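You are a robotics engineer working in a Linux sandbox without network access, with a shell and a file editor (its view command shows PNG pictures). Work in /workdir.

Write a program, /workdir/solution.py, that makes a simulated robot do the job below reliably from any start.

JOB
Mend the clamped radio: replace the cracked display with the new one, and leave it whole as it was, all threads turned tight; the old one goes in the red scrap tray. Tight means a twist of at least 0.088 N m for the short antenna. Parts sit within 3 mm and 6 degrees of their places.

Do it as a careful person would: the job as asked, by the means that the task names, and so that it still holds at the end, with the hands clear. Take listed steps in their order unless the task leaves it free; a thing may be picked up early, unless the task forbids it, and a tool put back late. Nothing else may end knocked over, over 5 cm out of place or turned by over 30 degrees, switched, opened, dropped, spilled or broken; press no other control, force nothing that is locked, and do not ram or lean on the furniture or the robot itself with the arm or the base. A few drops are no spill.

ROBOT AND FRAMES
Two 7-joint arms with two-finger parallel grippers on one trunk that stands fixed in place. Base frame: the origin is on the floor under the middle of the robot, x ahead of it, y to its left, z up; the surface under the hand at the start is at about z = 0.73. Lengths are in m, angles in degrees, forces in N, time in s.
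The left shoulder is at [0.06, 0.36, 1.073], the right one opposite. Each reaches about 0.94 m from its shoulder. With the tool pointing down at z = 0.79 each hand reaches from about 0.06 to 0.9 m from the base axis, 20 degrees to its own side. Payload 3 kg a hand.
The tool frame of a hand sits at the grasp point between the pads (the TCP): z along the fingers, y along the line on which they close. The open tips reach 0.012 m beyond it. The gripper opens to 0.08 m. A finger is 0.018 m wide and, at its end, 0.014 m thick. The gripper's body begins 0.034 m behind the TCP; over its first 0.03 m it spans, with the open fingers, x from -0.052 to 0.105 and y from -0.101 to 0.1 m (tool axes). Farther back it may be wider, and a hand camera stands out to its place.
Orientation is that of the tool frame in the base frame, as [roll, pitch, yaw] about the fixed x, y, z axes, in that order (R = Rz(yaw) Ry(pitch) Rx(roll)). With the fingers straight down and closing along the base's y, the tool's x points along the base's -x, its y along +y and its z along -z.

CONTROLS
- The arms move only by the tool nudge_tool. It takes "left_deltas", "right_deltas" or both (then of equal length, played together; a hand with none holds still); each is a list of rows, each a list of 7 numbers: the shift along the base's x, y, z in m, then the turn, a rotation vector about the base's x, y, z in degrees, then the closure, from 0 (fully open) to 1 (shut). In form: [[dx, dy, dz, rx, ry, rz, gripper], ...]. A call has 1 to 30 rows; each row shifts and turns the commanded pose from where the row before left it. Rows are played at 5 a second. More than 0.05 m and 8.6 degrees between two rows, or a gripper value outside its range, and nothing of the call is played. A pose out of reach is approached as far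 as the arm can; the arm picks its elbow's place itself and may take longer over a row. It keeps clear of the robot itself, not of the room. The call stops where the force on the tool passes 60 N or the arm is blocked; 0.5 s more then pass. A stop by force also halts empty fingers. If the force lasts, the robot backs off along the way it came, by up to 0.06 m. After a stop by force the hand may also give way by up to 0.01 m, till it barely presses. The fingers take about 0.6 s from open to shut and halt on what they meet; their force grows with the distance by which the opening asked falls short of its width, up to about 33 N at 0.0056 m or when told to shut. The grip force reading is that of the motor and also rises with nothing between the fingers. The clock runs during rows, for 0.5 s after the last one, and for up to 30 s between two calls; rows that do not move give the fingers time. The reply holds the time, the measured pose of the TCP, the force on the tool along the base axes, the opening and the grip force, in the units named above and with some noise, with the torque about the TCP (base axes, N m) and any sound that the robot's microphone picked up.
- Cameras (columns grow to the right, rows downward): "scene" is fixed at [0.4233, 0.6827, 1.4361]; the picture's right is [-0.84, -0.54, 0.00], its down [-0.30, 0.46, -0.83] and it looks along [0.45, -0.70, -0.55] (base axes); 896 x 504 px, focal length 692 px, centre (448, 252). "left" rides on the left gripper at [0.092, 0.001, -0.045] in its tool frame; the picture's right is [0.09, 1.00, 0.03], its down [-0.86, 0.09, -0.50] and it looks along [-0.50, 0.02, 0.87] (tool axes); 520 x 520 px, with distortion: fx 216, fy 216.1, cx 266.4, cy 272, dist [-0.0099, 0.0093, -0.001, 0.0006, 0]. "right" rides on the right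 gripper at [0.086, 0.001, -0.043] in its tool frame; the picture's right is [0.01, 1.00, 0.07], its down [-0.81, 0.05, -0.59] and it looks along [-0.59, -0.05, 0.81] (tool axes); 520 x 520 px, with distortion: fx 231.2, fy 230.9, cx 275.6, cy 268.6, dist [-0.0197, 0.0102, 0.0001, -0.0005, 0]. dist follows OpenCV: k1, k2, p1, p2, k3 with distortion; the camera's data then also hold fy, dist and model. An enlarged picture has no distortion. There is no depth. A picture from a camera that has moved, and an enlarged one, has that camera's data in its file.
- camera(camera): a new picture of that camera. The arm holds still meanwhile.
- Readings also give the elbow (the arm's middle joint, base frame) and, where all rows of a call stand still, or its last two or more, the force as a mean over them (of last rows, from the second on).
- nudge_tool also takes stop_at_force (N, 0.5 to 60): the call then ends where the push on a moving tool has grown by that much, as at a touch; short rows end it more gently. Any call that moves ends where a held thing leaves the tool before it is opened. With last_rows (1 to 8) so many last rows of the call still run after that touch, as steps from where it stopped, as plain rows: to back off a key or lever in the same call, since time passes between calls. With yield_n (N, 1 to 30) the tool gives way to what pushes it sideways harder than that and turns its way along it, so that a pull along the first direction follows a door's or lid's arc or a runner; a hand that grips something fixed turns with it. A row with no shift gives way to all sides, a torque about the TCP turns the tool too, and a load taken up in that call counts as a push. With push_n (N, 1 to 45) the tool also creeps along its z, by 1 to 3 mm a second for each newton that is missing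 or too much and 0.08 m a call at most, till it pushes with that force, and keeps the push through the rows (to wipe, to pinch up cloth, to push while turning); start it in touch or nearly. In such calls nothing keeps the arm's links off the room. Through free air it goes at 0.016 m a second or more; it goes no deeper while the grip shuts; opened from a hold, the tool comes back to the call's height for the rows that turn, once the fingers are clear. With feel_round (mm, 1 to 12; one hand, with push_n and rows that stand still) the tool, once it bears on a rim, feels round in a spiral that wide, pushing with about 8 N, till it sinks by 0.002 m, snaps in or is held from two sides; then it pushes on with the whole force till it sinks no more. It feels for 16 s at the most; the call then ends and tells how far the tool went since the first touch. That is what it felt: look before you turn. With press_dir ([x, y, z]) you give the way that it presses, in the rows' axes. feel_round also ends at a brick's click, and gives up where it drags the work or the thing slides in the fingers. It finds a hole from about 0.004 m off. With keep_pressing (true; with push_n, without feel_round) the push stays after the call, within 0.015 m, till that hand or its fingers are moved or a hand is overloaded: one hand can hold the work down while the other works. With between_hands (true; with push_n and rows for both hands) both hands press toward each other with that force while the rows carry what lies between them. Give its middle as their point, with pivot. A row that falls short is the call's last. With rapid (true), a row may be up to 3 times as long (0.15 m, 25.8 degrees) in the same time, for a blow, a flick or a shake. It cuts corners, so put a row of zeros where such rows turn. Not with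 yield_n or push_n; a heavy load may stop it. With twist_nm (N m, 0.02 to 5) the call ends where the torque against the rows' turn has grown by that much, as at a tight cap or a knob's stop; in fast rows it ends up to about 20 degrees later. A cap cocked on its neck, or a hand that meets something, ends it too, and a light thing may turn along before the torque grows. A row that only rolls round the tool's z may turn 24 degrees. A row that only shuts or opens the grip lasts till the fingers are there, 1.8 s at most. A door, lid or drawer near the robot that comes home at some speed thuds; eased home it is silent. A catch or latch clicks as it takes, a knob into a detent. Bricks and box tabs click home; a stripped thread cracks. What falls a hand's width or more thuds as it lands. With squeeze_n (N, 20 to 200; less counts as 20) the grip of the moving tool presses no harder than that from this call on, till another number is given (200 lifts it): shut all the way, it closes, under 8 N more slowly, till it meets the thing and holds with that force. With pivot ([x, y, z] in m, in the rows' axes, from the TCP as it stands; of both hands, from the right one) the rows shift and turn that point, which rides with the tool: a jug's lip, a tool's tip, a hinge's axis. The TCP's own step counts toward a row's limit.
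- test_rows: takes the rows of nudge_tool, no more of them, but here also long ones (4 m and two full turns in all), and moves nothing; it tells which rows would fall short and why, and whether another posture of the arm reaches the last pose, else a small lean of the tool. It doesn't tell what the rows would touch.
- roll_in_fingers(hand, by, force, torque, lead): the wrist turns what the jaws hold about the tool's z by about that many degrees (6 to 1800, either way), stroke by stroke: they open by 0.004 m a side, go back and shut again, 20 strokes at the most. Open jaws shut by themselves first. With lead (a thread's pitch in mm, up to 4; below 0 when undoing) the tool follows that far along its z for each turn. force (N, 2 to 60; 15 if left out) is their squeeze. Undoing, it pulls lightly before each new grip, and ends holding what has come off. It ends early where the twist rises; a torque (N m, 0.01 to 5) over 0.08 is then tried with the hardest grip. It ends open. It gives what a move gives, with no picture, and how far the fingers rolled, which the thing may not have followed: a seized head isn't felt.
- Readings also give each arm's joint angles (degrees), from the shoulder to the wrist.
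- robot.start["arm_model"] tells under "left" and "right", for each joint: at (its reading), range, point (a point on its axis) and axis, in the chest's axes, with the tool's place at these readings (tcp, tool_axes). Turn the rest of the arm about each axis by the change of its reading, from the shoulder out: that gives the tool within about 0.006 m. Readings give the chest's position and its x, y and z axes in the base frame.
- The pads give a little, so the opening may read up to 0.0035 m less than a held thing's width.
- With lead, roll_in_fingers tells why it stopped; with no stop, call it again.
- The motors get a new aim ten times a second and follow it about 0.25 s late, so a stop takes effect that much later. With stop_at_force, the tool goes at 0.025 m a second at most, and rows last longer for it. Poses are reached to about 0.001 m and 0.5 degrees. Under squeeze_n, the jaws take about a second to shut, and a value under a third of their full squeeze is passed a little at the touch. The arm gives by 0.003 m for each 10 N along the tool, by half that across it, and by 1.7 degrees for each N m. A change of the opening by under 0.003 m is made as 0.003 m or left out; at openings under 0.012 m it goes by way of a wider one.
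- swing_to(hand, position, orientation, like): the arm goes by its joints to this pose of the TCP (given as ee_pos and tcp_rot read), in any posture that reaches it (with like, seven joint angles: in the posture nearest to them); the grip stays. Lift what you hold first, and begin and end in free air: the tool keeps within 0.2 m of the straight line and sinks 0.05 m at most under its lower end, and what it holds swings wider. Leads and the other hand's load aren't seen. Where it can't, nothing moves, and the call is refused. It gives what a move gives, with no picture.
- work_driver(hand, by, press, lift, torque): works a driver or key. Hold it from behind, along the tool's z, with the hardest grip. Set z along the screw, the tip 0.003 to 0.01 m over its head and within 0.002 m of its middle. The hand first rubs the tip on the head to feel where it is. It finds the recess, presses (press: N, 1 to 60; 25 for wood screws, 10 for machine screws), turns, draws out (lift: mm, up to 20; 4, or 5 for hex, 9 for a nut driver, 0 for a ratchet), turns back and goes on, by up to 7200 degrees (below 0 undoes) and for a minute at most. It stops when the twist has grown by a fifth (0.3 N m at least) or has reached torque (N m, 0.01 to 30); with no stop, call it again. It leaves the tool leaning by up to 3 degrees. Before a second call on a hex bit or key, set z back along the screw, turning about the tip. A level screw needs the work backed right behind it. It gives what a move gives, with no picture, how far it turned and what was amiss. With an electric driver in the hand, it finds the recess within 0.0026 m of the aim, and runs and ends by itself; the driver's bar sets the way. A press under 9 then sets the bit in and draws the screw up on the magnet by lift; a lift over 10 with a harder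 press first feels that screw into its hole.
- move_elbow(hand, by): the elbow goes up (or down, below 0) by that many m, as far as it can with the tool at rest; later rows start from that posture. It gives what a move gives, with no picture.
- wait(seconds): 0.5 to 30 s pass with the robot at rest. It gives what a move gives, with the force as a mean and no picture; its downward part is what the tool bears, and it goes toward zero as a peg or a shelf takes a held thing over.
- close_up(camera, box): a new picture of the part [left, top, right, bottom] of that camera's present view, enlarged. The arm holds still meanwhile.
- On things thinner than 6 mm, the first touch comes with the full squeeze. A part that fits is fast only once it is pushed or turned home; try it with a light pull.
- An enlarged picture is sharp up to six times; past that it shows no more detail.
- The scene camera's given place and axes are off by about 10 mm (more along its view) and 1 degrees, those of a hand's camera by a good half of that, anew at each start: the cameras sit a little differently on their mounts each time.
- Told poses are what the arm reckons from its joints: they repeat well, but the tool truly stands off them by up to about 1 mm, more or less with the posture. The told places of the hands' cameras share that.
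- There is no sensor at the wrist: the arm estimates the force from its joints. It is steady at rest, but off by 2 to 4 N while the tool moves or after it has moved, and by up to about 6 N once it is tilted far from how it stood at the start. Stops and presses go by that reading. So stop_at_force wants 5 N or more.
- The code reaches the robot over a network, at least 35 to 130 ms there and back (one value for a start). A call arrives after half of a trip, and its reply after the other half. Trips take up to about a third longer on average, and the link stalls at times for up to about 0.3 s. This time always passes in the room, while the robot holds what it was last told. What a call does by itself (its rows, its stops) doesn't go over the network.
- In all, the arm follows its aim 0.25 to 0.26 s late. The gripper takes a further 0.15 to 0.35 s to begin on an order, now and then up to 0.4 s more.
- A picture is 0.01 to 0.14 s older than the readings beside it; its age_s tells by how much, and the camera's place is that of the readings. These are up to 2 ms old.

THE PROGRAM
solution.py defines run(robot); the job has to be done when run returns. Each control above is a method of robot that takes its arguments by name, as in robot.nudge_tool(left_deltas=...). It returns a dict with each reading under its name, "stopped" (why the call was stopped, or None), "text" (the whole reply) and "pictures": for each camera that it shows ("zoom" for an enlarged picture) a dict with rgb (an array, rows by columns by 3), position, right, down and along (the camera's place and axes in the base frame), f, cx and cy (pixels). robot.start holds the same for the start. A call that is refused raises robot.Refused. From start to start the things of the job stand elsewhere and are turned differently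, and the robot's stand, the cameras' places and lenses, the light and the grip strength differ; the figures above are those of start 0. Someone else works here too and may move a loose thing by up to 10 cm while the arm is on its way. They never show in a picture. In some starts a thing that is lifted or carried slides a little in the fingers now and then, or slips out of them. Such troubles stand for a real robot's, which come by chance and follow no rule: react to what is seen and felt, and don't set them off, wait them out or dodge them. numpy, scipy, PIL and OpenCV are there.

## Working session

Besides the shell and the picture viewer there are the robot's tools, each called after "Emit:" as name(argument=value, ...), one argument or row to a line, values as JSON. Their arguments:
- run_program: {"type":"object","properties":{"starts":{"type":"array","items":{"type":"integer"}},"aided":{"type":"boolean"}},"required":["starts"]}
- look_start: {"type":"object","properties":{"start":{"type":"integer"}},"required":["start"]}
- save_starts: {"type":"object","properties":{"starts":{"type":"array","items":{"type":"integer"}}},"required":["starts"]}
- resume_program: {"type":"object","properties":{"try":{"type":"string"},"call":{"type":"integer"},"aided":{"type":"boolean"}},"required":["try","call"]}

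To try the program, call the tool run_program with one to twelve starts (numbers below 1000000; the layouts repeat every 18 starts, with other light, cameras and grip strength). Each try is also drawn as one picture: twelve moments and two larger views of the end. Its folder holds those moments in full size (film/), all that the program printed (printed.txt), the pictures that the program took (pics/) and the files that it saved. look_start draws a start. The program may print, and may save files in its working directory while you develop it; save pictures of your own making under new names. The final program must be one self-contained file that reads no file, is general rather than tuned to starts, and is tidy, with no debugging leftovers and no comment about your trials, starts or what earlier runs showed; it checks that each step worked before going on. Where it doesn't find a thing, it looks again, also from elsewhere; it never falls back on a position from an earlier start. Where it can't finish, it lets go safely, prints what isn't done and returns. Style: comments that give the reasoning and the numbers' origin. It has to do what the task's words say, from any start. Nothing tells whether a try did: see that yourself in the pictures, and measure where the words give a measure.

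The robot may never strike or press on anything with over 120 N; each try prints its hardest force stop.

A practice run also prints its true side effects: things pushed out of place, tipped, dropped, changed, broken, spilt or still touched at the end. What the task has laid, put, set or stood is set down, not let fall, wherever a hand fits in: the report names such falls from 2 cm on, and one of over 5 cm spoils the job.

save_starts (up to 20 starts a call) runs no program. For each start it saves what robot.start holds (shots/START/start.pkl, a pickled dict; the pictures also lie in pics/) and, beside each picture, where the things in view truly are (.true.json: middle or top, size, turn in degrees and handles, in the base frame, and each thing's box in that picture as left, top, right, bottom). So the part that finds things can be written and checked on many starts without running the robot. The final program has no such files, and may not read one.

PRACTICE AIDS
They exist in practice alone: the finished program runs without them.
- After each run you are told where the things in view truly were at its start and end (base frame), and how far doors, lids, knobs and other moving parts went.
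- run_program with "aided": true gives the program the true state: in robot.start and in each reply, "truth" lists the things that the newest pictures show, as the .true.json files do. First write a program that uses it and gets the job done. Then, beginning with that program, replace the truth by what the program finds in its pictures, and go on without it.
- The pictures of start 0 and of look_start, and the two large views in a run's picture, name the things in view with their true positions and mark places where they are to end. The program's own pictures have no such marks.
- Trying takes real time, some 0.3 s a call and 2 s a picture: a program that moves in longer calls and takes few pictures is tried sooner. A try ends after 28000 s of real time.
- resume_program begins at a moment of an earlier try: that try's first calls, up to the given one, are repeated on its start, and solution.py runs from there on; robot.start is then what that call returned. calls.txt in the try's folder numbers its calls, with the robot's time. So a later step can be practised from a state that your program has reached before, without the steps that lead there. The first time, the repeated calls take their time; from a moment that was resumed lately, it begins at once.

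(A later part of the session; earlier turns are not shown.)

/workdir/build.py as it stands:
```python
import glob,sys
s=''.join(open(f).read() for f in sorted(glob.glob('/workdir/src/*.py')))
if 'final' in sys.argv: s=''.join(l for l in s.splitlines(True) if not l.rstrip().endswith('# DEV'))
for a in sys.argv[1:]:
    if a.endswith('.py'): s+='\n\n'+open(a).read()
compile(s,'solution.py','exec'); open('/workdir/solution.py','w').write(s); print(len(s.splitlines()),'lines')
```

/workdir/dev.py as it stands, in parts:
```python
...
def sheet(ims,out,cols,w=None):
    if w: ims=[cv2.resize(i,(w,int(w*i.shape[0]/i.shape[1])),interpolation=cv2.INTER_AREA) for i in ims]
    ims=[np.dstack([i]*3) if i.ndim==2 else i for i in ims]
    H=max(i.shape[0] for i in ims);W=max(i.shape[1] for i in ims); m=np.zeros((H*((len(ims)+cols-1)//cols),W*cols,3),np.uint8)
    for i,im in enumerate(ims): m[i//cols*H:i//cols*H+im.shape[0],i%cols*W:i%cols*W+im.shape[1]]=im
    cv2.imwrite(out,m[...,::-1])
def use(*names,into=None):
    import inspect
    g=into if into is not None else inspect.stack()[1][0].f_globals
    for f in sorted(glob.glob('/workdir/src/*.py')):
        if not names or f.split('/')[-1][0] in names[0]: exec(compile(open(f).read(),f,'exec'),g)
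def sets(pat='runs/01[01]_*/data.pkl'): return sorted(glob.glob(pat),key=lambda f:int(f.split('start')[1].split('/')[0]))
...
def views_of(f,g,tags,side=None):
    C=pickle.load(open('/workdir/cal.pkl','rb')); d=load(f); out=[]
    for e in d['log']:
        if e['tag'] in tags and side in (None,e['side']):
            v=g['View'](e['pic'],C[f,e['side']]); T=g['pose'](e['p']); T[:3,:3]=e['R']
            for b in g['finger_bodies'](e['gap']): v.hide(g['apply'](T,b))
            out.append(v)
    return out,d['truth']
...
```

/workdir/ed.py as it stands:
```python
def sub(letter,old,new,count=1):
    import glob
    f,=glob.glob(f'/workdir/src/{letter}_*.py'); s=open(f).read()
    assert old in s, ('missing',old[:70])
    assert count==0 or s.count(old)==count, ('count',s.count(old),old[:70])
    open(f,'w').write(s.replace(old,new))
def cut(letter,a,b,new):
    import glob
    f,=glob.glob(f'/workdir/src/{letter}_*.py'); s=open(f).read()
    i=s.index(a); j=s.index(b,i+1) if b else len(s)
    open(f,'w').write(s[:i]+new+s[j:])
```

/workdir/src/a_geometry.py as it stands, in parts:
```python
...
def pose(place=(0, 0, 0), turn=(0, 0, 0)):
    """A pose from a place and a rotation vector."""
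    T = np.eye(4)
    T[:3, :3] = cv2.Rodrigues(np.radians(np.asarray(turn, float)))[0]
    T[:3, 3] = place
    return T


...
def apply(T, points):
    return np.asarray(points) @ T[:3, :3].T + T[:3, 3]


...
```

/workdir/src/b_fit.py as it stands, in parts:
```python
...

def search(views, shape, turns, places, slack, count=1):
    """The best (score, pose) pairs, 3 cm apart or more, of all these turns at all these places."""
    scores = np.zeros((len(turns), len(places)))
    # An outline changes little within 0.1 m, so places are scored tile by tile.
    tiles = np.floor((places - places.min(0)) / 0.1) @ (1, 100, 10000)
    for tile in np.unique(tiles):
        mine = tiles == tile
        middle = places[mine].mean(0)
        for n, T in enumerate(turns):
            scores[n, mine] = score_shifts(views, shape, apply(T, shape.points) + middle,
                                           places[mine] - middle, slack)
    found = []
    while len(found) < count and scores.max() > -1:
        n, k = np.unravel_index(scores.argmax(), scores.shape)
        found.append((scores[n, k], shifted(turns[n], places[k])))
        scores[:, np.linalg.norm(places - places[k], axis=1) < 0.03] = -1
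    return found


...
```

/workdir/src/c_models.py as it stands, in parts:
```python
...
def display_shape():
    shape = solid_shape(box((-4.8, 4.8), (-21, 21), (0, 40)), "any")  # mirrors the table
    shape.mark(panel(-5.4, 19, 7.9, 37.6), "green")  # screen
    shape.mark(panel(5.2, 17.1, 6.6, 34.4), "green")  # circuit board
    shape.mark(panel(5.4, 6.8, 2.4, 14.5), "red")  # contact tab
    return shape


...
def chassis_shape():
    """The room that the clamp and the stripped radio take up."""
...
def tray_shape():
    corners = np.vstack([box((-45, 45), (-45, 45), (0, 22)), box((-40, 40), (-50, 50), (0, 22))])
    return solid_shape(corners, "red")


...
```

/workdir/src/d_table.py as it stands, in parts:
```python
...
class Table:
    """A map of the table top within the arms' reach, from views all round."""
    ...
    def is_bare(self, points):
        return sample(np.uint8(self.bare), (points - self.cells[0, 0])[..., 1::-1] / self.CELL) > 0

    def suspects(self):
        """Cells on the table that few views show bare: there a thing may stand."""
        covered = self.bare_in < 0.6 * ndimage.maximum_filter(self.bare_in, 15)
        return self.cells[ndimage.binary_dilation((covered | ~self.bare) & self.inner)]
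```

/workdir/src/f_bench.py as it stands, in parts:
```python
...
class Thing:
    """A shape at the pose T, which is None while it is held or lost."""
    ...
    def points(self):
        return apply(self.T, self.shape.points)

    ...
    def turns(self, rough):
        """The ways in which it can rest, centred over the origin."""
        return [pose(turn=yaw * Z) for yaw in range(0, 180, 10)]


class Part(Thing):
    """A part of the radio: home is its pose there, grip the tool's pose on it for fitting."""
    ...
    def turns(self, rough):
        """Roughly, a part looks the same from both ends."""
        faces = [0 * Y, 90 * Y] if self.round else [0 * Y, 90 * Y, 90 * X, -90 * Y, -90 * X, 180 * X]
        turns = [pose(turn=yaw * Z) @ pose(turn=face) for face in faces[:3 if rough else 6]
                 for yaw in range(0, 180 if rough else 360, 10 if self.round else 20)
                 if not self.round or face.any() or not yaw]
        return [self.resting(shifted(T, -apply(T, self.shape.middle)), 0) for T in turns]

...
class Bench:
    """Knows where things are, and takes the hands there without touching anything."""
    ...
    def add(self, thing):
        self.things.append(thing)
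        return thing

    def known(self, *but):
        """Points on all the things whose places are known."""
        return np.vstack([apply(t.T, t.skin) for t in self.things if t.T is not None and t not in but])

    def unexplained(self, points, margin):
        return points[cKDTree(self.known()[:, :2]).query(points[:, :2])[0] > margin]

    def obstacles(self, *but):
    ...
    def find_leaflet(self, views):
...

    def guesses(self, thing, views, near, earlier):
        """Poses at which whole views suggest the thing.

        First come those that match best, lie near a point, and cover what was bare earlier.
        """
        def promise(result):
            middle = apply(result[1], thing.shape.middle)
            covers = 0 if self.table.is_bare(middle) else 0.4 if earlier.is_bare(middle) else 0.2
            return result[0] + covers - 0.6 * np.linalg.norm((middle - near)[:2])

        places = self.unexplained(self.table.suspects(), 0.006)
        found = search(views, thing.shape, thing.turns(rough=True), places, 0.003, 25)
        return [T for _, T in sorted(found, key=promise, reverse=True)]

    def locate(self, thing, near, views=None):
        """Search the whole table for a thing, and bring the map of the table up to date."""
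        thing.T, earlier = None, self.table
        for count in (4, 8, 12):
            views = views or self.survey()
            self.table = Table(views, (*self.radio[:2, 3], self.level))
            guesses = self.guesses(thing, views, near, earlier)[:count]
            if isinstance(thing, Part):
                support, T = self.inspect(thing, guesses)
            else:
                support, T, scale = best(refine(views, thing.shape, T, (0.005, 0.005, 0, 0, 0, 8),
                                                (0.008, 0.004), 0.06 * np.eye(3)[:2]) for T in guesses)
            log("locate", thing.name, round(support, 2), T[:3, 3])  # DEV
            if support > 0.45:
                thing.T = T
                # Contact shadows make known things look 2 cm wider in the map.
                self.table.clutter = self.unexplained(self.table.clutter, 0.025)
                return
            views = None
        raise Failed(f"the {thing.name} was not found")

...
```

```bash
cd /workdir && cat src/g_handling.py src/h_job.py
```

```text
# ---------------------------------------------------------------------------
# Picking parts up from the table and setting them down
# ---------------------------------------------------------------------------

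class Handling(Bench):
    MARGINS = (0.02, 0.008)  # room round the hand: as wanted, and the least that pictures vouch for
    YAWS = sorted(range(-165, 181, 15), key=abs)

    def fits(self, hand, T, gap, cloud, margin):
        return (hand.lowest(T) > self.level + 0.003 and hand.may_reach(T)
                and hand.room(T, gap, cloud) > margin)

    def gets_to(self, hand, *poses):
        """Whether the arm can come down on these poses, one after the other."""
        way = []
        for T in poses:
            way += [shifted(T, 0.1 * Z), T, shifted(T, 0.1 * Z)]
        return hand.reaches(way)

    def spots(self, part):
        """Places on the table for a part, the best first."""
        cells = self.table.cells[::2, ::2][self.table.inner[::2, ::2]]
        room = cKDTree(self.obstacles(part)[:, :2]).query(cells[:, :2])[0]
        score = np.minimum(room, 0.075) - 0.1 * np.linalg.norm(cells - apply(self.radio, (-0.1, 0.1, 0)), axis=1)
        if part.shape.size[2] > 0.06:  # taller than the gripper's bar is when it works on the table
            for thing in self.things:
                if thing.name in ("scrap tray", "new display") and thing.T is not None:
                    score += 0.3 * np.minimum(np.linalg.norm(cells - thing.middle, axis=1), 0.25)
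        spots = []
        for k in np.argsort(-score):
            free = room[k] > part.shape.size[1] / 2 + 0.015
            if free and len(spots) < 15 and all(np.linalg.norm(cells[k] - s) > 0.04 for s in spots):
                spots.append(cells[k])
        return spots

    def standing(self, places, yaw):
        """Upright poses at these places, turned from yaw as little as may be."""
        return [pose(place, (yaw + turn) * Z) for place in places for turn in self.YAWS]

    def placing(self, hand, part, hold, goals, after=()):
        """The tool's pose for setting a part down at the first goal that allows it, or None."""
        tray = next(thing for thing in self.things if thing.name == "scrap tray")
        in_tray = goals and goals[0][2, 3] > self.level + 0.002 and goals[0][2, 2] > 0.9
        cloud, gap = self.obstacles(part, tray if in_tray else None), part.opening(inv(hold))
        # A part that leans by well under its tipping angle settles on its foot.
        most = 0.6 * np.degrees(np.arctan(part.shape.size[0] / part.shape.size[2]))
        for lean, margin, goal in itertools.product((0, most, -most), self.MARGINS, goals):
            leaning = goal @ inv(hold) @ pose(turn=lean * Y) @ hold
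            leaning[:3, 3] = goal[:3, 3]
            T = part.resting(leaning, apply(goal, part.shape.points)[:, 2].min()) @ inv(hold)
            if self.fits(hand, T, gap, cloud, margin) and self.gets_to(hand, *after, T):
                log("placing", part.name, hand.side, hand.coordinates(T)[:3], hand.coordinates(T)[3:], round(lean), margin)  # DEV
                return T
        return None

    def set_down(self, hand, T, onto=None):
        """Lower the load until it is borne, let go of it and rise clear."""
        part = hand.load
        self.travel(hand, shifted(T, 0.035 * Z))
        if onto and not self.still_there(hand, onto):
            raise Lost(onto, hand)
        hand.align(shifted(T, 0.03 * Z))
        if not hand.lower(T[2, 3] - 0.012, step=0.003):
            raise Failed(f"nothing bears the {part.name}")
        log("set down", part.name, round((hand.T - T)[2, 3] * 1000, 1))  # DEV
        left_at = hand.T @ hand.hold
        if not onto and left_at[2, 2] > 0.999 and abs(left_at[2, 3] - self.level) < 0.004:
            self.level = (self.level + left_at[2, 3]) / 2  # touch is as good a measure as sight
        # It settles on the face that is nearest to level.
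        up = max([*left_at[:3, :3].T, *-left_at[:3, :3].T], key=lambda axis: axis[2])
        left_at[:3, :3] = Rotation.align_vectors(Z, up)[0].as_matrix() @ left_at[:3, :3]
        hand.open(part.opening(inv(hand.hold)))
        part.T = part.resting(left_at, self.level + (TRAY_FLOOR if onto else 0))
        hand.move(self.over(part, hand.T))
        if not self.still_there(hand, part):
            raise Lost(part, hand)

    def park(self, hand):
        part = hand.load
        goals = self.standing(self.spots(part), heading((hand.T @ hand.hold)[:3, 1]) - 90)
        T = self.placing(hand, part, hand.hold, goals)
        if T is None:
            raise Failed(f"there is no room to set the {part.name} down")
        self.set_down(hand, T)

    @staticmethod
    def over(part, T):
        """T, raised until the fingertips are 2 cm over the part."""
        return at_height(T, part.points[:, 2].max() + 0.032)

    def can_take(self, hand, part, T, margin):
        gap = part.opening(inv(part.T) @ T)
        return (self.fits(hand, T, gap, self.obstacles(part), margin)
                and hand.room(T, gap, apply(part.T, part.skin)) > 0.004)

    def come_down(self, hand, part, grip):
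        """From over a part, bring the open fingers down on both sides of it."""
        T = part.T @ grip
        hand.open(part.opening(grip))
        hand.align(self.over(part, T))
        if hand.lower(T[2, 3], step=0.004) and hand.T[2, 3] > T[2, 3] + 0.002:
            raise Lost(part, hand)
        hand.align(at_height(T, hand.T[2, 3]))

    def pick(self, hand, part, T):
        grip = inv(part.T) @ T
        self.engage(hand)
        self.travel(hand, self.over(part, T))
        if not self.still_there(hand, part):
            raise Lost(part, hand)
        self.come_down(hand, part, grip)
        hand.close(part, inv(part.T) @ hand.T)
        hand.shift(0.02 * Z, 0.007)

    def grips(self, part):
        """Tool poses that take a resting part across its width or depth, the plainest first."""
        axes = [axis for axis in part.T[:3, 1::-1].T if abs(axis[2]) < 0.3]
        floor = max(part.points[:, 2].max() - 0.015, part.points[:, 2].min() + 0.015)
        for tilt, axis, turn, along in itertools.product((0, 10, -10, 20, -20, -30, -40, -50, -60), axes,
                                                         (-90, 90), (part.grip[2, 3], part.shape.middle[2])):
            place = apply(part.T, along * Z)
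            yield tool_pose((*place[:2], max(place[2], floor)), heading(axis) + turn, tilt)

    def carry(self, part, goals, onto=None):
        """Move a resting part to one of the goals with whichever hand can; tells whether one could."""
        self.engage(None)
        for margin, T, hand in itertools.product(self.MARGINS, self.grips(part), (self.left, self.right)):
            if self.can_take(hand, part, T, margin) and self.gets_to(hand, T):
                end = self.placing(hand, part, inv(T) @ part.T, goals, [T])
                if end is not None:
                    log("carry", part.name, hand.side, hand.coordinates(T)[3:], margin)  # DEV
                    self.pick(hand, part, T)
                    self.set_down(hand, end, onto)
                    return True
        return False

    def fetch(self, part):
        """Get a part into the left hand, held as for fitting.

        One that lies, is out of reach or is badly turned is first stood up in a free place.
        """
        hand, gap = self.left, part.opening(part.grip)
        for _ in range(4):
            self.engage(hand)
            if part.T[2, 2] > 0.95:
                for margin, turn in itertools.product(self.MARGINS, self.YAWS if part.round else [0]):
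                    T = part.T @ pose(turn=turn * Z) @ part.grip
                    if self.can_take(hand, part, T, margin) and self.gets_to(hand, T):
                        part.T = T @ inv(part.grip)
                        return self.pick(hand, part, T)
            cloud = self.obstacles(part)
            upright = [T for T in self.standing(self.spots(part), heading(self.radio[:3, 0]))
                       if part.round or self.fits(hand, T @ part.grip, gap, cloud, self.MARGINS[0])]
            lying = [part.resting(T @ pose(turn=turn * Y), self.level) for T in upright for turn in (90, -90)]
            if not self.carry(part, upright) and not self.carry(part, lying):
                break
        raise Failed(f"no hand can take the {part.name} as it lies")


# ---------------------------------------------------------------------------
# The repair
# ---------------------------------------------------------------------------

class Repair(Handling):
    PITCH = 0.75  # mm; the antenna's thread
    TORQUE = 0.115  # N m; the 0.088 asked for, and a third more for the wrist's rough estimate

    def look_round(self):
        scale, views = self.find_radio()
        chassis = chassis_shape()
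        chassis.points *= scale
        self.add(Thing("chassis", chassis, self.radio))
        layout = radio_parts()
        layout["new display"] = (display_shape(), layout["cracked display"][1])
        self.parts = {}
        for name, (shape, place) in layout.items():
            shape.points *= scale
            top = shape.points[:, 2].max()
            grip, squeeze = {
                # The knobs stand too close for a finger between them: close from front and back.
                "antenna": (tool_pose((0, 0, top - 0.021), -90), 30),
                "knob": (tool_pose((0, 0, 0.0145), -90), 200),
                "housing": (tool_pose((0, 0, top - 0.012)), 35),
                # 4 mm forward, to keep the fingers off the chassis behind it.
                "display": (tool_pose((-0.004, 0, top - 0.004)), 25),
            }[name.split()[-1]]
            home = self.radio @ pose(np.array(place) * scale / 1000)
            self.parts[name] = self.add(Part(name, shape, home, grip, squeeze))
        self.parts["new display"].T = None
        self.tray = self.add(Thing("scrap tray", tray_shape()))
        self.table = Table(views, self.radio[:3, 3])
        self.find_leaflet(views)
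        for thing in (self.tray, self.parts["new display"]):
            self.locate(thing, self.radio[:3, 3], views)

    def clear_height(self, part):
        """How far over its place a part's foot is 5 mm clear of the shafts' ends."""
        return self.things[0].points[:, 2].max() + 0.005 - part.home[2, 3]

    def take_hold(self, part, first_time):
        """Grip a part that is on the radio, and learn its exact place from that."""
        hand, start = self.left, part.T
        self.engage(hand)
        self.travel(hand, self.over(part, start @ part.grip))
        self.come_down(hand, part, part.grip)
        before = hand.T
        hand.close(part, inv(start) @ before)
        # The pads and their grooves pull the arm onto the part; follow, so that nothing binds.
        pulled = (hand.T - before)[:3, 3] * (1, 1, 0)
        hand.shift(pulled)
        log("pulled", part.name, pulled * 1000, (hand.T - before)[:3, 3] * 1000, turn_between(before, hand.T))  # DEV
        if not part.round:
            self.check_hold(hand)
        else: hand.measure(part, hand.hold)  # DEV
        if first_time:
            part.home = hand.T @ hand.hold

    @staticmethod
    def check_hold(hand):
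        seen = hand.measure(hand.load, hand.hold)
        if seen is not None:
            hand.hold = seen

    def roll(self, part, way, **options):
        """Turn the held antenna in (way 1) or out (-1) until the wrist stops; tells why it did."""
        hand = self.left
        for _ in range(4):  # a call makes about two and a half turns
            hand.load = None
            reply = hand.read(hand.robot.roll_in_fingers(hand=hand.side, by=1800 * way, force=25,
                                                         lead=self.PITCH * way, **options))
            log("roll", reply.get("fingers rolled"), hand.gap, (hand.T @ hand.hold - part.home)[:3, 3] * 1000)  # DEV
            holding = hand.gap < part.width(part.grip)
            hand.load, hand.closure = (part, 1.0) if holding else (None, 1 - hand.gap / 0.08)
            if reply["stopped"]:
                return reply["stopped"]
            # The strokes leave the tool leaning a little: set it straight and grip anew.
            hand.open(part.opening(part.grip))
            hand.align(at_height(part.home @ part.grip, hand.T[2, 3]))
            hand.close(part, inv(hand.hold))
        raise Failed("the antenna keeps turning")

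    def take_off(self, name):
        part, hand = self.parts[name], self.left
        if part.on_radio():
            self.take_hold(part, part.T is part.home)
            if name == "antenna" and "come off" not in self.roll(part, -1):
                raise Lost(part, hand)
            rise = self.clear_height(part) - (hand.T @ hand.hold - part.home)[2, 3]
            if hand.shift(rise * Z, 0.004, stop_at_force=50):  # push fits take up to 42 N
                raise Failed(f"the {name} does not come off")
            if name != "cracked display":
                self.park(hand)

    def scrap(self, name):
        part, hand = self.parts[name], self.left
        self.take_off(name)
        goals = self.standing([self.tray.T[:3, 3] + TRAY_FLOOR * Z], heading(self.radio[:3, 0]))
        if hand.load:
            T = self.placing(hand, part, hand.hold, goals)
            if T is None:
                self.park(hand)
            else:
                self.set_down(hand, T, self.tray)
        in_tray = np.abs(apply(inv(self.tray.T), part.middle)[:2]).max() < 0.035
        if not in_tray and not self.carry(part, goals, self.tray):
            raise Failed("no hand can bring the cracked display to the tray")

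    def slide_on(self, part, short):
        """Lower the held part until it is no more than short over its place.

        The fits leave 0.5 mm of play. Where the part catches, it is lifted a little
        and tried again to one side, in ever wider rings.
        """
        hand = self.left
        over = shifted(part.home, (self.clear_height(part) + 0.01) * Z)
        self.travel(hand, over @ inv(hand.hold))
        if part.round: hand.measure(part, hand.hold)  # DEV
        if not part.round:
            self.check_hold(hand)
        T, z = part.home @ inv(hand.hold), hand.T[2, 3] - 0.005
        for aside in np.vstack([(0, 0, 0), turned([(0.7, 0)], 6), turned([(1.4, 0), (2.1, 0)], 12)]):
            hand.align(at_height(shifted(T, aside), z))
            hand.lower(T[2, 3] - 0.004, step=0.003)
            log("slide", part.name, aside * 1000, (hand.T - T)[:3, 3] * 1000, hand.force)  # DEV
            if hand.T[2, 3] < T[2, 3] + short:
                return
            hand.shift(0.003 * Z)
            z = hand.T[2, 3]
        raise Failed(f"the {part.name} does not go on")

    def press_home(self, part):
        """Push a knob onto its shaft, and try it with a light pull."""
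        hand = self.left
        for force in (30, 45):
            hand.shift(-0.02 * Z, 0.002, stop_at_force=force)
            hand.play(np.zeros((3, 6)))
            start, f0 = hand.T[2, 3], hand.force[2]
            hand.shift(0.002 * Z, 0.001)  # the arm's give makes this 6 N on a knob that is fast
            hand.play(np.zeros((3, 6)))
            followed = hand.T[2, 3] - start
            log("press", part.name, round((start - (part.home @ inv(hand.hold))[2, 3]) * 1000, 1), round(followed * 1000, 2), f0, hand.force[2])  # DEV
            hand.shift(-0.02 * Z, 0.002, stop_at_force=force)
            if followed < 0.001:
                return
        log("NOT FAST")  # DEV

    def put_on(self, name):
        part, hand = self.parts[name], self.left
        if part.on_radio():
            self.take_hold(part, False)
        else:
            self.fetch(part)
            self.slide_on(part, 0.006 if part.round else 0.002)
        if name == "antenna":
            if "torque asked" not in self.roll(part, 1, torque=self.TORQUE):
                raise Lost(part, hand)
        elif part.round:
            self.press_home(part)
        hand.open(part.opening(part.grip))
        part.T = part.home
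        hand.shift((self.over(part, hand.T) - hand.T)[:3, 3], 0.01)
        self.still_there(hand, part); part.T = part.home  # DEV

    def recover(self, lost):
        """Put down what is held, and find what has gone missing."""
        log("RECOVER", lost)  # DEV
        for hand in (self.left, self.right):
            if hand.load:
                self.park(hand)
        self.locate(lost.thing, lost.near)

    def persist(self, step, *names):
        lost = None
        for _ in range(6):
            try:
                if lost:
                    self.recover(lost)
                return step(*names)
            except Lost as error:
                lost = error
        raise Failed(f"the {lost} got lost again and again")

    def withdraw(self):
        self.engage(None)

    def steps(self):
        """Stripping, and then building up in the leaflet's order."""
        outer = ["antenna", "volume knob", "channel knob", "housing"]
        return [("find the radio, the tray and the new display", self.look_round),
                *[(f"take off the {name}", self.take_off, name) for name in outer],
                ("put the cracked display in the tray", self.scrap, "cracked display"),
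                *[(f"fit the {name}", self.put_on, name) for name in ["new display", *outer[::-1]]],
                ("take the hands away", self.withdraw)]


def run(robot):
    repair = Repair(robot)
    steps = repair.steps()
    for n, (_, *step) in enumerate(steps):
        try:
            log("=====", _)  # DEV
            repair.persist(*step)
        except (Failed, robot.Refused) as error:
            print(f"Stopped: {error}. Not done: " + "; ".join(what for what, *_ in steps[n:]))
            return
    print("The radio is mended.")
```

```bash
cd /workdir && cat t_leaf.py; echo ------; cat t_d.py; ls runs | tail -30
```

```text
from dev import *; use('abcdef'); import time
for f in sets():
    sv,t=views_of(f,globals(),['survey']); sv=sv[:1]+sv[2:]; h=t['radio housing']; z=t['new display']['foot_top_z'][0]
    B=Bench.__new__(Bench); B.things=[]; B.radio=pose([*h['centre'][:2],z],(h['yaw']+90)*Z); B.level=z; B.table=Table(sv,B.radio[:3,3]); B.add(Thing('c',chassis_shape(),B.radio))
    log=lambda *a: print(a[:3] if a[0]=='locate' else a[:2],end=' ')
    B.find_leaflet(sv); print(apply(inv(B.things[-1].T),t['leaflet']['centre']),end=' ')
    B.locate(B.add(Thing('tray',tray_shape())),B.radio[:3,3],sv)
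    d=Part('d',display_shape(),None,None,0); t0=time.time(); c=B.guesses(d,sv,B.radio[:3,3],B.table)[:8]; p=t['new display']['centre']
    print(f" | {time.time()-t0:.1f}s "+' '.join(f"{np.linalg.norm(apply(T,d.shape.middle)[:2]-p[:2])*1000:.0f}" for T in c))
------
from dev import *; use('abcdef'); ims=[]
for f in [sets()[i] for i in (1,3,5,6,7)]:
    sv,t=views_of(f,globals(),['survey']); sv=sv[:1]+sv[2:]; d=t['new display']; z=d['foot_top_z'][0]; h=t['radio housing']
    sh=display_shape(); sh.points*=[1,1,d['size'][2]/.04]; T=pose([*d['centre'][:2],z],(d['yaw']+90)*Z)
    print([[round(float(score_shifts([v],sh,apply(T,sh.points),np.zeros((1,3)),sl)[0]),2) for v in sv] for sl in (0.003,0.005)])
    tb=Table(sv,np.array([*h['centre'][:2],z]))
    for v in sv:
        ims.append(cv2.resize(cv2.getRectSubPix(v.rgb,(70,70),tuple(v.project(d['centre']).tolist())),(210,210),interpolation=cv2.INTER_CUBIC))
    ij=((d['centre']-tb.cells[0,0])/0.005)[1::-1]
    ims.append(cv2.resize(cv2.getRectSubPix(np.uint8(tb.bare_in*50),(35,35),tuple(ij.round().tolist())),(210,210),interpolation=0))
sheet(ims,'pics/a.png',6)
002_start0
004_start3
005_start3
006_start3
007_start3
008_start25
009_start25
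010_start0
010_start1
010_start14
010_start15
011_start10
011_start11
011_start12
011_start16
011_start17
011_start2
011_start3
011_start4
011_start5
011_start6
011_start8
011_start9
012_start16
012_start3
013_start14
```

```bash
cd /workdir && cat > t_rank.py <<'E'
from dev import *; use('abcdef'); import time
log=lambda *a: None
out=[]
for f in sets():
    sv,t=views_of(f,globals(),['survey']); sv=sv[:1]+sv[2:]; h=t['radio housing']; z=t['new display']['foot_top_z'][0]
    B=Bench.__new__(Bench); B.things=[]; B.radio=pose([*h['centre'][:2],z],(h['yaw']+90)*Z); B.level=z; B.table=Table(sv,B.radio[:3,3]); B.add(Thing('c',chassis_shape(),B.radio))
    B.find_leaflet(sv)
    B.locate(B.add(Thing('tray',tray_shape())),B.radio[:3,3],sv)
    d=Part('d',display_shape(),None,None,0); p=np.array(t['new display']['centre'])
    places=B.unexplained(B.table.suspects(),0.006)
    found=search(sv,d.shape,d.turns(True),places,0.003,25)
    im=np.dstack([np.uint8(B.table.bare_in*50)]*3); im=cv2.resize(im,None,fx=2,fy=2,interpolation=0)
    px=lambda q: tuple((((np.array(q)-B.table.cells[0,0])/0.005)[1::-1]*2+1).round().astype(int).tolist())
    for n,(s,T) in enumerate(found[:14]):
        cv2.putText(im,str(n),px(apply(T,d.shape.middle)),0,0.35,(255,0,0),1); cv2.circle(im,px(apply(T,d.shape.middle)),1,(255,255,0),-1)
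    cv2.circle(im,px(p),9,(0,200,0),1); cv2.putText(im,f[5:-9],(5,15),0,0.5,(255,255,0))
    out.append(im[:330])
sheet(out[:12],'pics/a.png',3)
E
python3 t_rank.py
```

```text
(no output)
```

View /workdir/pics/a.png

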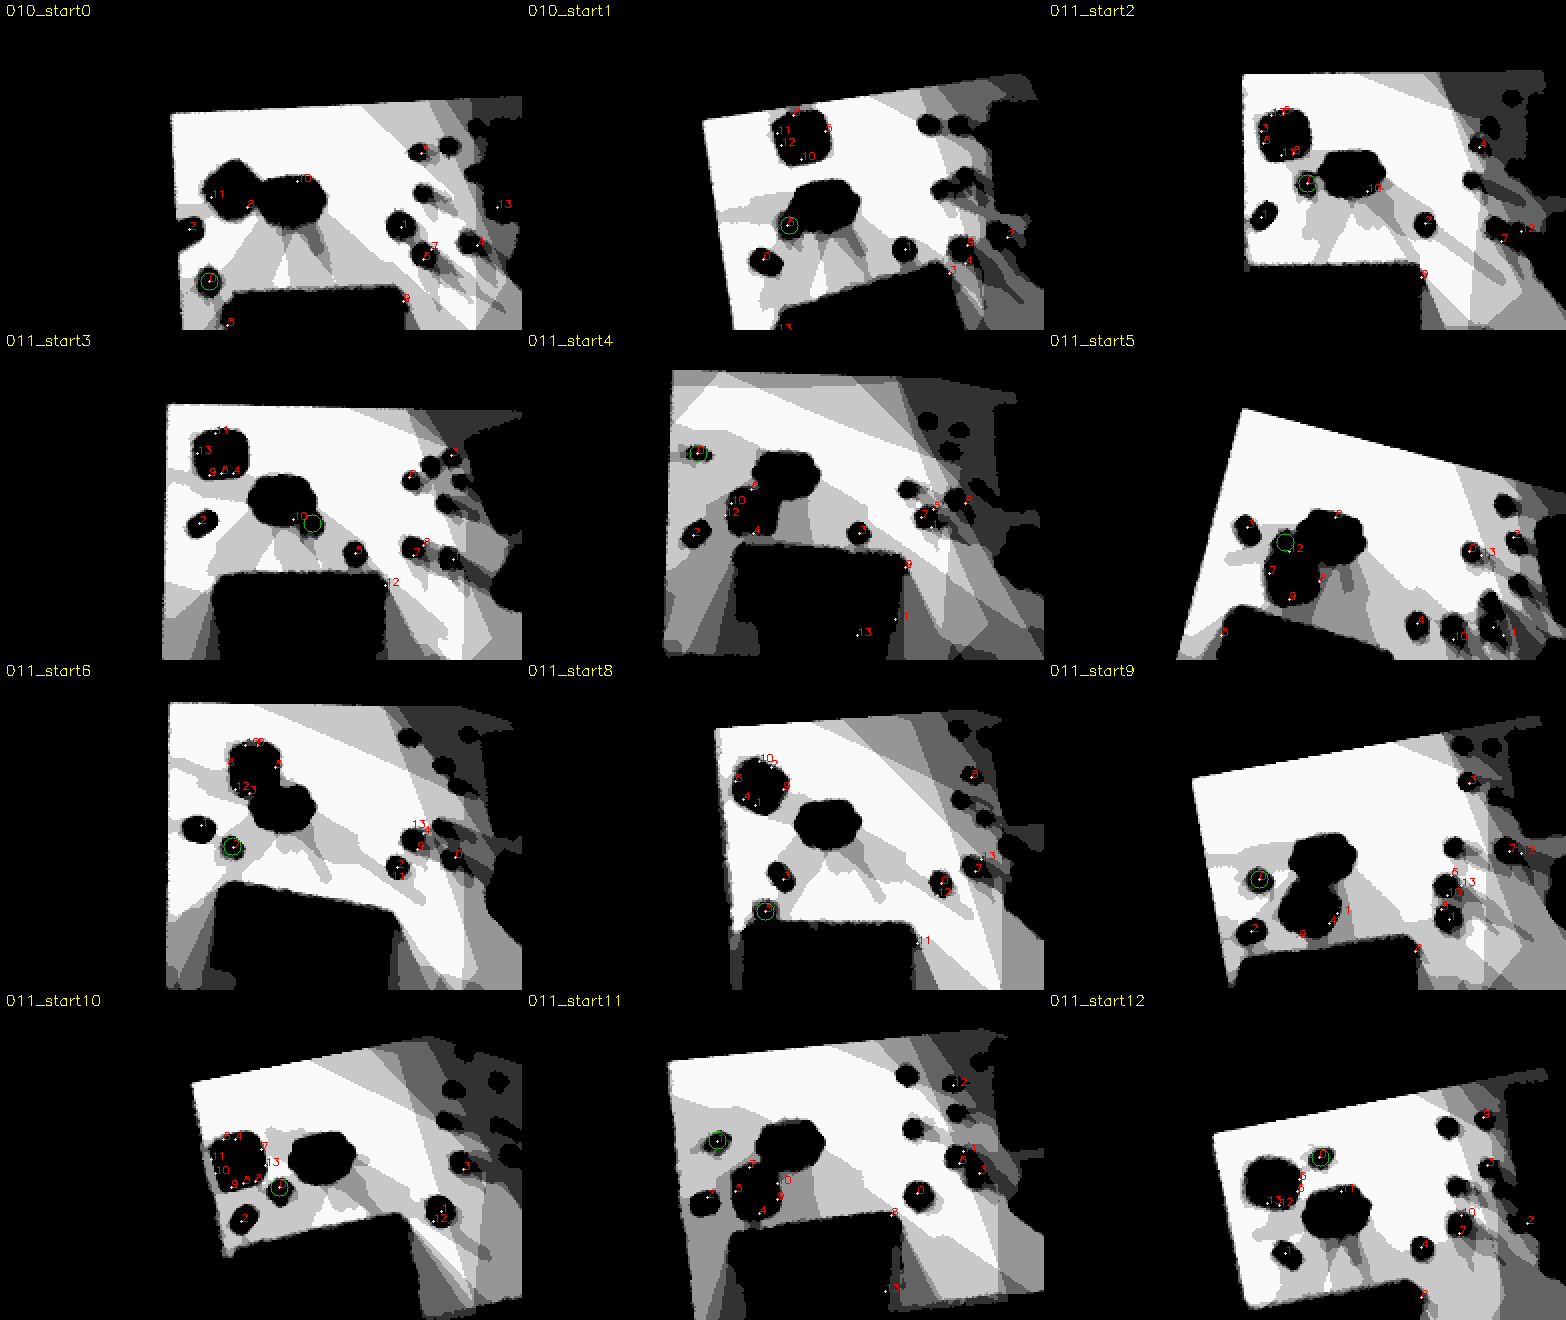

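```bash
cd /workdir && python3 - <<'E'
from ed import *
sub('b','def search(views, shape, turns, places, slack, count=1):','def search(views, shape, turns, places, slack, count=1, bonus=0):')
sub('b','''    found = []
    while len(found) < count and scores.max() > -1:''','''    scores += bonus
    found = []
    while len(found) < count and scores.max() > -np.inf:''')
sub('b','< 0.03] = -1\n','< 0.03] = -np.inf\n')
cut('f','    def guesses(self','    def locate(self','''    def guesses(self, thing, views, near, earlier, count):
        """Poses at which whole views suggest the thing.

        First come those that match best, lie near a point, cover the table (above all
        where it was bare earlier) and stand apart from the edges of known things.
        """
        places = self.unexplained(self.table.suspects(), 0.006)
        covered = ~self.table.is_bare(places)
        bonus = (0.2 * covered + 0.2 * (covered & earlier.is_bare(places))
                 + 15 * np.minimum(self.distance_to_known(places), 0.022)
                 - 0.6 * np.linalg.norm((places - near)[:, :2], axis=1))
        return [T for _, T in search(views, thing.shape, thing.turns(rough=True), places, 0.004, count, bonus)]

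''')
sub('f','self.guesses(thing, views, near, earlier)[:count]','self.guesses(thing, views, near, earlier, count)')
sub('f','''    def unexplained(self, points, margin):
        return points[cKDTree(self.known()[:, :2]).query(points[:, :2])[0] > margin]
''','''    def distance_to_known(self, points):
        return cKDTree(self.known()[:, :2]).query(points[:, :2])[0]

    def unexplained(self, points, margin):
        return points[self.distance_to_known(points) > margin]
''')
E
sed -i 's/B.guesses(d,sv,B.radio\[:3,3\],B.table)\[:8\]/B.guesses(d,sv,B.radio[:3,3],B.table,8)/' t_leaf.py; python3 t_leaf.py | sed 's/np.float64//g; s/array//g' | awk -F'|' '{print $2}'
```

```text
 5.6s 0 499 139 619 195 543 334 676
 6.3s 106 1 297 169 444 157 131 185
 4.0s 1 312 126 439 83 69 158 153
 6.4s 276 282 3 131 47 358 388 253
 6.5s 2 449 204 600 28 604 174 215
 6.0s 460 108 31 3 386 564 561 31
 6.3s 94 3 415 138 234 558 209 473
 4.0s 91 446 1 116 206 263 359 438
 5.3s 1 485 138 176 576 219 479 78
 4.3s 0 409 127 467 66 95 83 90
 5.7s 2 518 144 226 482 657 114 218
 4.7s 3 251 339 396 83 212 111 418
 3.9s 2 269 385 238 165 230 193 263
 8.2s 3 198 356 371 136 269 360 385
 5.0s 386 4 84 87 525 163 105 462
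 6.3s 358 2 96 597 71 583 687 235
```

```bash
cd /workdir && python3 - <<'E'
from ed import *
sub('f','for count in (4, 8, 12):','for count in (5, 8, 12):')
E
python3 build.py
```

```text
1456 lines
```

Emit:
run_program(
  starts=[14,12],
)

```text
start 14: the program ran to its end; ended at 680 s after 352 calls; force stops 0; side effects: none; picture: runs/014_start14/film.png
truly, at the start (base frame, m): new display middle [0.518, 0.131, 0.745], turned 100.0 degrees; radio housing middle [0.683, 0.189, 0.816], turned -81.0 degrees; channel knob middle [0.689, 0.189, 0.884], turned -81.0 degrees; volume knob middle [0.692, 0.17, 0.882], turned -81.0 degrees; short antenna middle [0.686, 0.21, 0.915], turned -81.0 degrees; cracked display middle [0.675, 0.188, 0.845], turned -81.0 degrees; red scrap tray top [0.593, -0.013, 0.73], turned -64.0 degrees; tube cap middle [0.436, 0.543, 0.736], turned 133.0 degrees; swab tube middle [0.605, 0.489, 0.76], turned -65.0 degrees; scrap tray middle [0.593, -0.013, 0.737], turned -64.0 degrees; brush cap middle [0.567, 0.581, 0.745], turned 137.0 degrees; bottle cap middle [0.436, 0.628, 0.738], turned 101.0 degrees
truly, at the end (base frame, m): new display middle [0.676, 0.188, 0.845], turned -81.0 degrees; radio housing middle [0.683, 0.19, 0.816], turned -80.0 degrees; channel knob middle [0.689, 0.189, 0.884], turned -81.0 degrees; volume knob middle [0.692, 0.17, 0.882], turned -82.0 degrees; short antenna middle [0.686, 0.21, 0.915], turned 67.0 degrees; cracked display middle [0.595, -0.013, 0.749], turned -81.0 degrees; red scrap tray top [0.593, -0.013, 0.73], turned -64.0 degrees
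4.7 ===== fit the new display
 361.0 still new display 0.91 [-0.0791  0.4711  0.    ] 1.7
 373.3 close new display 0.0416 0.0418 [ 0.03  1.05 -0.86]
 382.1 hold new display 0.73 [-0.1  0.1  1.2] [0.0155 1.1893 0.3698]
 392.9 slide new display [0. 0. 0.] [-0.1941 -0.708  -0.655 ] [-0.3  0.8 -0.2]
 395.6 still new display 0.77 [-0.8008 -0.6074  0.    ] 0.1
 395.6 ===== fit the housing
 398.3 still housing 0.81 [0.2241 0.4005 0.    ] 0.1
 410.4 close housing 0.0598 0.0598 [ 0.26  0.82 -1.01]
 414.8 hold housing 0.77 [ 0.5651  0.1134 -0.4081] [-0.082  -0.1571 -0.0608]
 430.6 slide housing [0. 0. 0.] [ 0.5859 -0.6427 -0.0783] [-0.7 -0.1 -0.3]
 433.6 still housing 0.75 [0.2897 0.2582 0.    ] 0.1
 433.6 ===== fit the channel knob
 439.3 still channel knob 0.95 [-0.0509 -0.0052  0.    ] 0.0
 453.6 close channel knob 0.0134 0.0139 [-0.01  0.17 -0.32]
 458.0 hold channel knob 0.87 [-1.0233 -0.2078  0.5688] [-0.0257  0.1978 -0.    ]
 466.5 slide channel knob [0. 0. 0.] [ 0.2 -0.   1.4] [0.3 0.7 0.5]
 469.3 !! snap stopped in row 11 (left hand): the force on the tool changed by as much as was asked; the  [0.6897 0.1889 0.8872]
 472.8 press channel knob -0.9 0.1 2.89 -0.98
 478.1 still channel knob 0.95 [ 0.1947 -0.3823  0.    ] 0.0
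 478.1 ===== fit the volume knob
 484.6 still volume knob 0.87 [0.3068 0.1813 0.    ] 0.0
 497.6 close volume knob 0.017 0.0178 [-0.04  0.71 -0.61]
 505.4 hold volume knob 0.91 [-1.5  0.2  1.2] [-0.   1.3 -0. ]
 512.3 slide volume knob [0. 0. 0.] [0.2 0.8 9.6] [-0.6  1.1  0. ]
 515.4 slide volume knob [0.7 0.  0. ] [ 0.3  0.4 10. ] [-0.1  1.  -0.6]
 524.1 slide volume knob [0.35   0.6062 0.    ] [-0.   0.8  1.9] [-1.   0.4  0.1]
 527.1 !! snap stopped in row 11 (left hand): the force on the tool changed by as much as was asked; the  [0.6926 0.1695 0.8874]
 530.6 press volume knob -1.6 0.0 2.26 -3.69
 536.2 still volume knob 0.69 [0.2146 0.4821 0.    ] 0.0
 536.2 ===== fit the antenna
 543.7 still antenna 0.88 [-0.0108 -0.2035  0.    ] 0.0
 556.8 close antenna 0.0134 0.0163 [-0.37  1.18 -0.9 ]
 565.8 hold antenna 0.41 [-12.3   0.2  -0.7] [-0.2 -9.8  0. ]
 572.8 slide antenna [0. 0. 0.] [-0.2 -0.4  5. ] [-1.   0.2  1.2]
 635.8 roll 1050.0 0.0221 [-1.2  0.8  1.6]
 646.7 close antenna 0.0131 0.0163 [-1.2 -0.3 -0.9]
 672.1 !! None the twist at the wrist rose to the torque asked for [0.6863 0.2093 0.9348]
 672.1 roll 231.0 0.0224 [-0.1 -2.1  1.3]
 675.0 still antenna 0.81 [-0.6 -1.7  0. ] 0.0
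 675.0 ===== take the hands away
The radio is mended.

start 12: the program ran to its end; ended at 710 s after 387 calls; force stops 1, the hardest at 64 N; side effects: none; picture: runs/014_start12/film.png
truly, at the start (base frame, m): new display middle [0.615, 0.037, 0.705], turned 120.0 degrees; radio housing middle [0.751, 0.077, 0.776], turned -79.0 degrees; channel knob middle [0.759, 0.077, 0.844], turned -79.0 degrees; volume knob middle [0.762, 0.057, 0.842], turned -79.0 degrees; short antenna middle [0.754, 0.099, 0.875], turned -79.0 degrees; cracked display middle [0.744, 0.076, 0.805], turned -79.0 degrees; red scrap tray top [0.679, -0.081, 0.69], turned 81.0 degrees; scrap tray middle [0.679, -0.081, 0.697], turned 81.0 degrees; swab tube middle [0.688, 0.38, 0.721], turned -43.0 degrees; tube cap middle [0.54, 0.354, 0.696], turned 91.0 degrees; brush cap middle [0.643, 0.458, 0.706], turned 47.0 degrees; bottle cap middle [0.521, 0.447, 0.698], turned 88.0 degrees; dusting brush middle [0.696, 0.488, 0.727], turned -64.0 degrees
truly, at the end (base frame, m): new display middle [0.744, 0.076, 0.805], turned -79.0 degrees; radio housing middle [0.751, 0.077, 0.776], turned -78.0 degrees; channel knob middle [0.759, 0.077, 0.844], turned -77.0 degrees; volume knob middle [0.762, 0.057, 0.844], turned -78.0 degrees; short antenna middle [0.754, 0.099, 0.875], turned 140.0 degrees; cracked display middle [0.679, -0.081, 0.709], turned -79.0 degrees; red scrap tray top [0.679, -0.081, 0.69], turned 81.0 degrees
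 close new display 0.0109 0.0114 [1.7 0.3 2.2]
 385.5 set down new display -0.3
 387.9 still new display 0.58 [0.0789 0.0584 0.    ] 0.0
 397.8 still new display 0.93 [ 0.4621 -1.0651  0.    ] 0.1
 411.7 close new display 0.0437 0.0437 [ 0.02 -0.06  0.76]
 416.4 hold new display 0.73 [ 0.466  -0.3838 -1.0335] [ 0.1  1.4 -0. ]
 427.8 slide new display [0. 0. 0.] [-0.3231 -0.3581  0.0274] [0.5 2.2 3. ]
 430.6 still new display 0.8 [0.005  0.0374 0.    ] 0.2
 430.6 ===== fit the housing
 433.6 still housing 0.86 [ 0.2835 -0.0683  0.    ] 0.6
 447.9 close housing 0.0622 0.0624 [2.1 0.6 1.2]
 452.6 hold housing 0.77 [ 0.3053  0.11   -0.6576] [ 0.0223  0.2042 -0.5381]
 467.6 slide housing [0. 0. 0.] [ 0.089  -0.5871  0.2554] [0.5 1.3 4.4]
 471.0 still housing 0.8 [ 0.0062 -0.8052  0.    ] 0.0
 471.0 ===== fit the channel knob
 477.7 still channel knob 0.97 [ 0.1375 -0.3319  0.    ] 0.0
 492.4 close channel knob 0.0141 0.0146 [ 0.37 -0.84  1.12]
 498.1 hold channel knob 0.96 [-0.9002 -0.0827  0.0648] [-0.0081 -0.2842  0.    ]
 505.4 slide channel knob [0. 0. 0.] [ 0.6 -0.2  9.4] [ 0.9 -0.1  2.1]
 513.2 slide channel knob [0.7 0.  0. ] [ 0.6353 -0.7645  1.1484] [-0.3  0.1  1.4]
 519.6 press channel knob 1.1 1.2 4.66 1.14
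 529.0 press channel knob 0.9 0.0 36.6 33.89
 531.7 !! snap stopped in row 11 (left hand): the force on the tool passed its limit at 64 N (the reading [0.7589 0.0754 0.8469]
 534.9 still channel knob 0.95 [-0.1019 -0.4066  0.    ] 0.0
 534.9 ===== fit the volume knob
 538.3 still volume knob 0.89 [0.0029 0.1166 0.    ] 0.0
 551.7 close volume knob 0.018 0.0185 [-1.3  1.6  1. ]
 556.4 hold volume knob 0.91 [-1.4 -0.4  0.8] [-0.0006  0.6581  0.    ]
 565.2 slide volume knob [0. 0. 0.] [0.6 0.5 2.4] [-0.9  2.1 -0.2]
 571.6 press volume knob 2.4 0.2 2.67 -0.26
 577.2 still volume knob 0.53 [-0.3 -2.3  0. ] 0.0
 577.2 ===== fit the antenna
 584.0 still antenna 0.76 [ 0.4541 -0.2107  0.    ] 0.0
 598.0 close antenna 0.0139 0.0171 [0.7 2.3 0. ]
 606.9 hold antenna 0.4 [ 0.7876  0.6071 -1.1242] [-0.0585 -0.1395  0.    ]
 614.4 slide antenna [0. 0. 0.] [-0.3 -0.   6.5] [ 0.7  1.3 -0.1]
 621.8 slide antenna [0.7 0.  0. ] [ 0.5 -0.8  6.6] [0.5 2.3 0.8]
 629.2 slide antenna [0.35   0.6062 0.    ] [-1.  -0.1  3.3] [-0.2 -0.4  0.6]
 700.6 !! None the twist at the wrist rose to the torque asked for [0.754  0.0992 0.8944]
 700.6 roll 992.0 0.0238 [-1.3 -0.5  0.2]
 703.6 still antenna 0.84 [-2.5 -1.2  0. ] 0.0
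 703.6 ===== take the hands away
The radio is mended.
```

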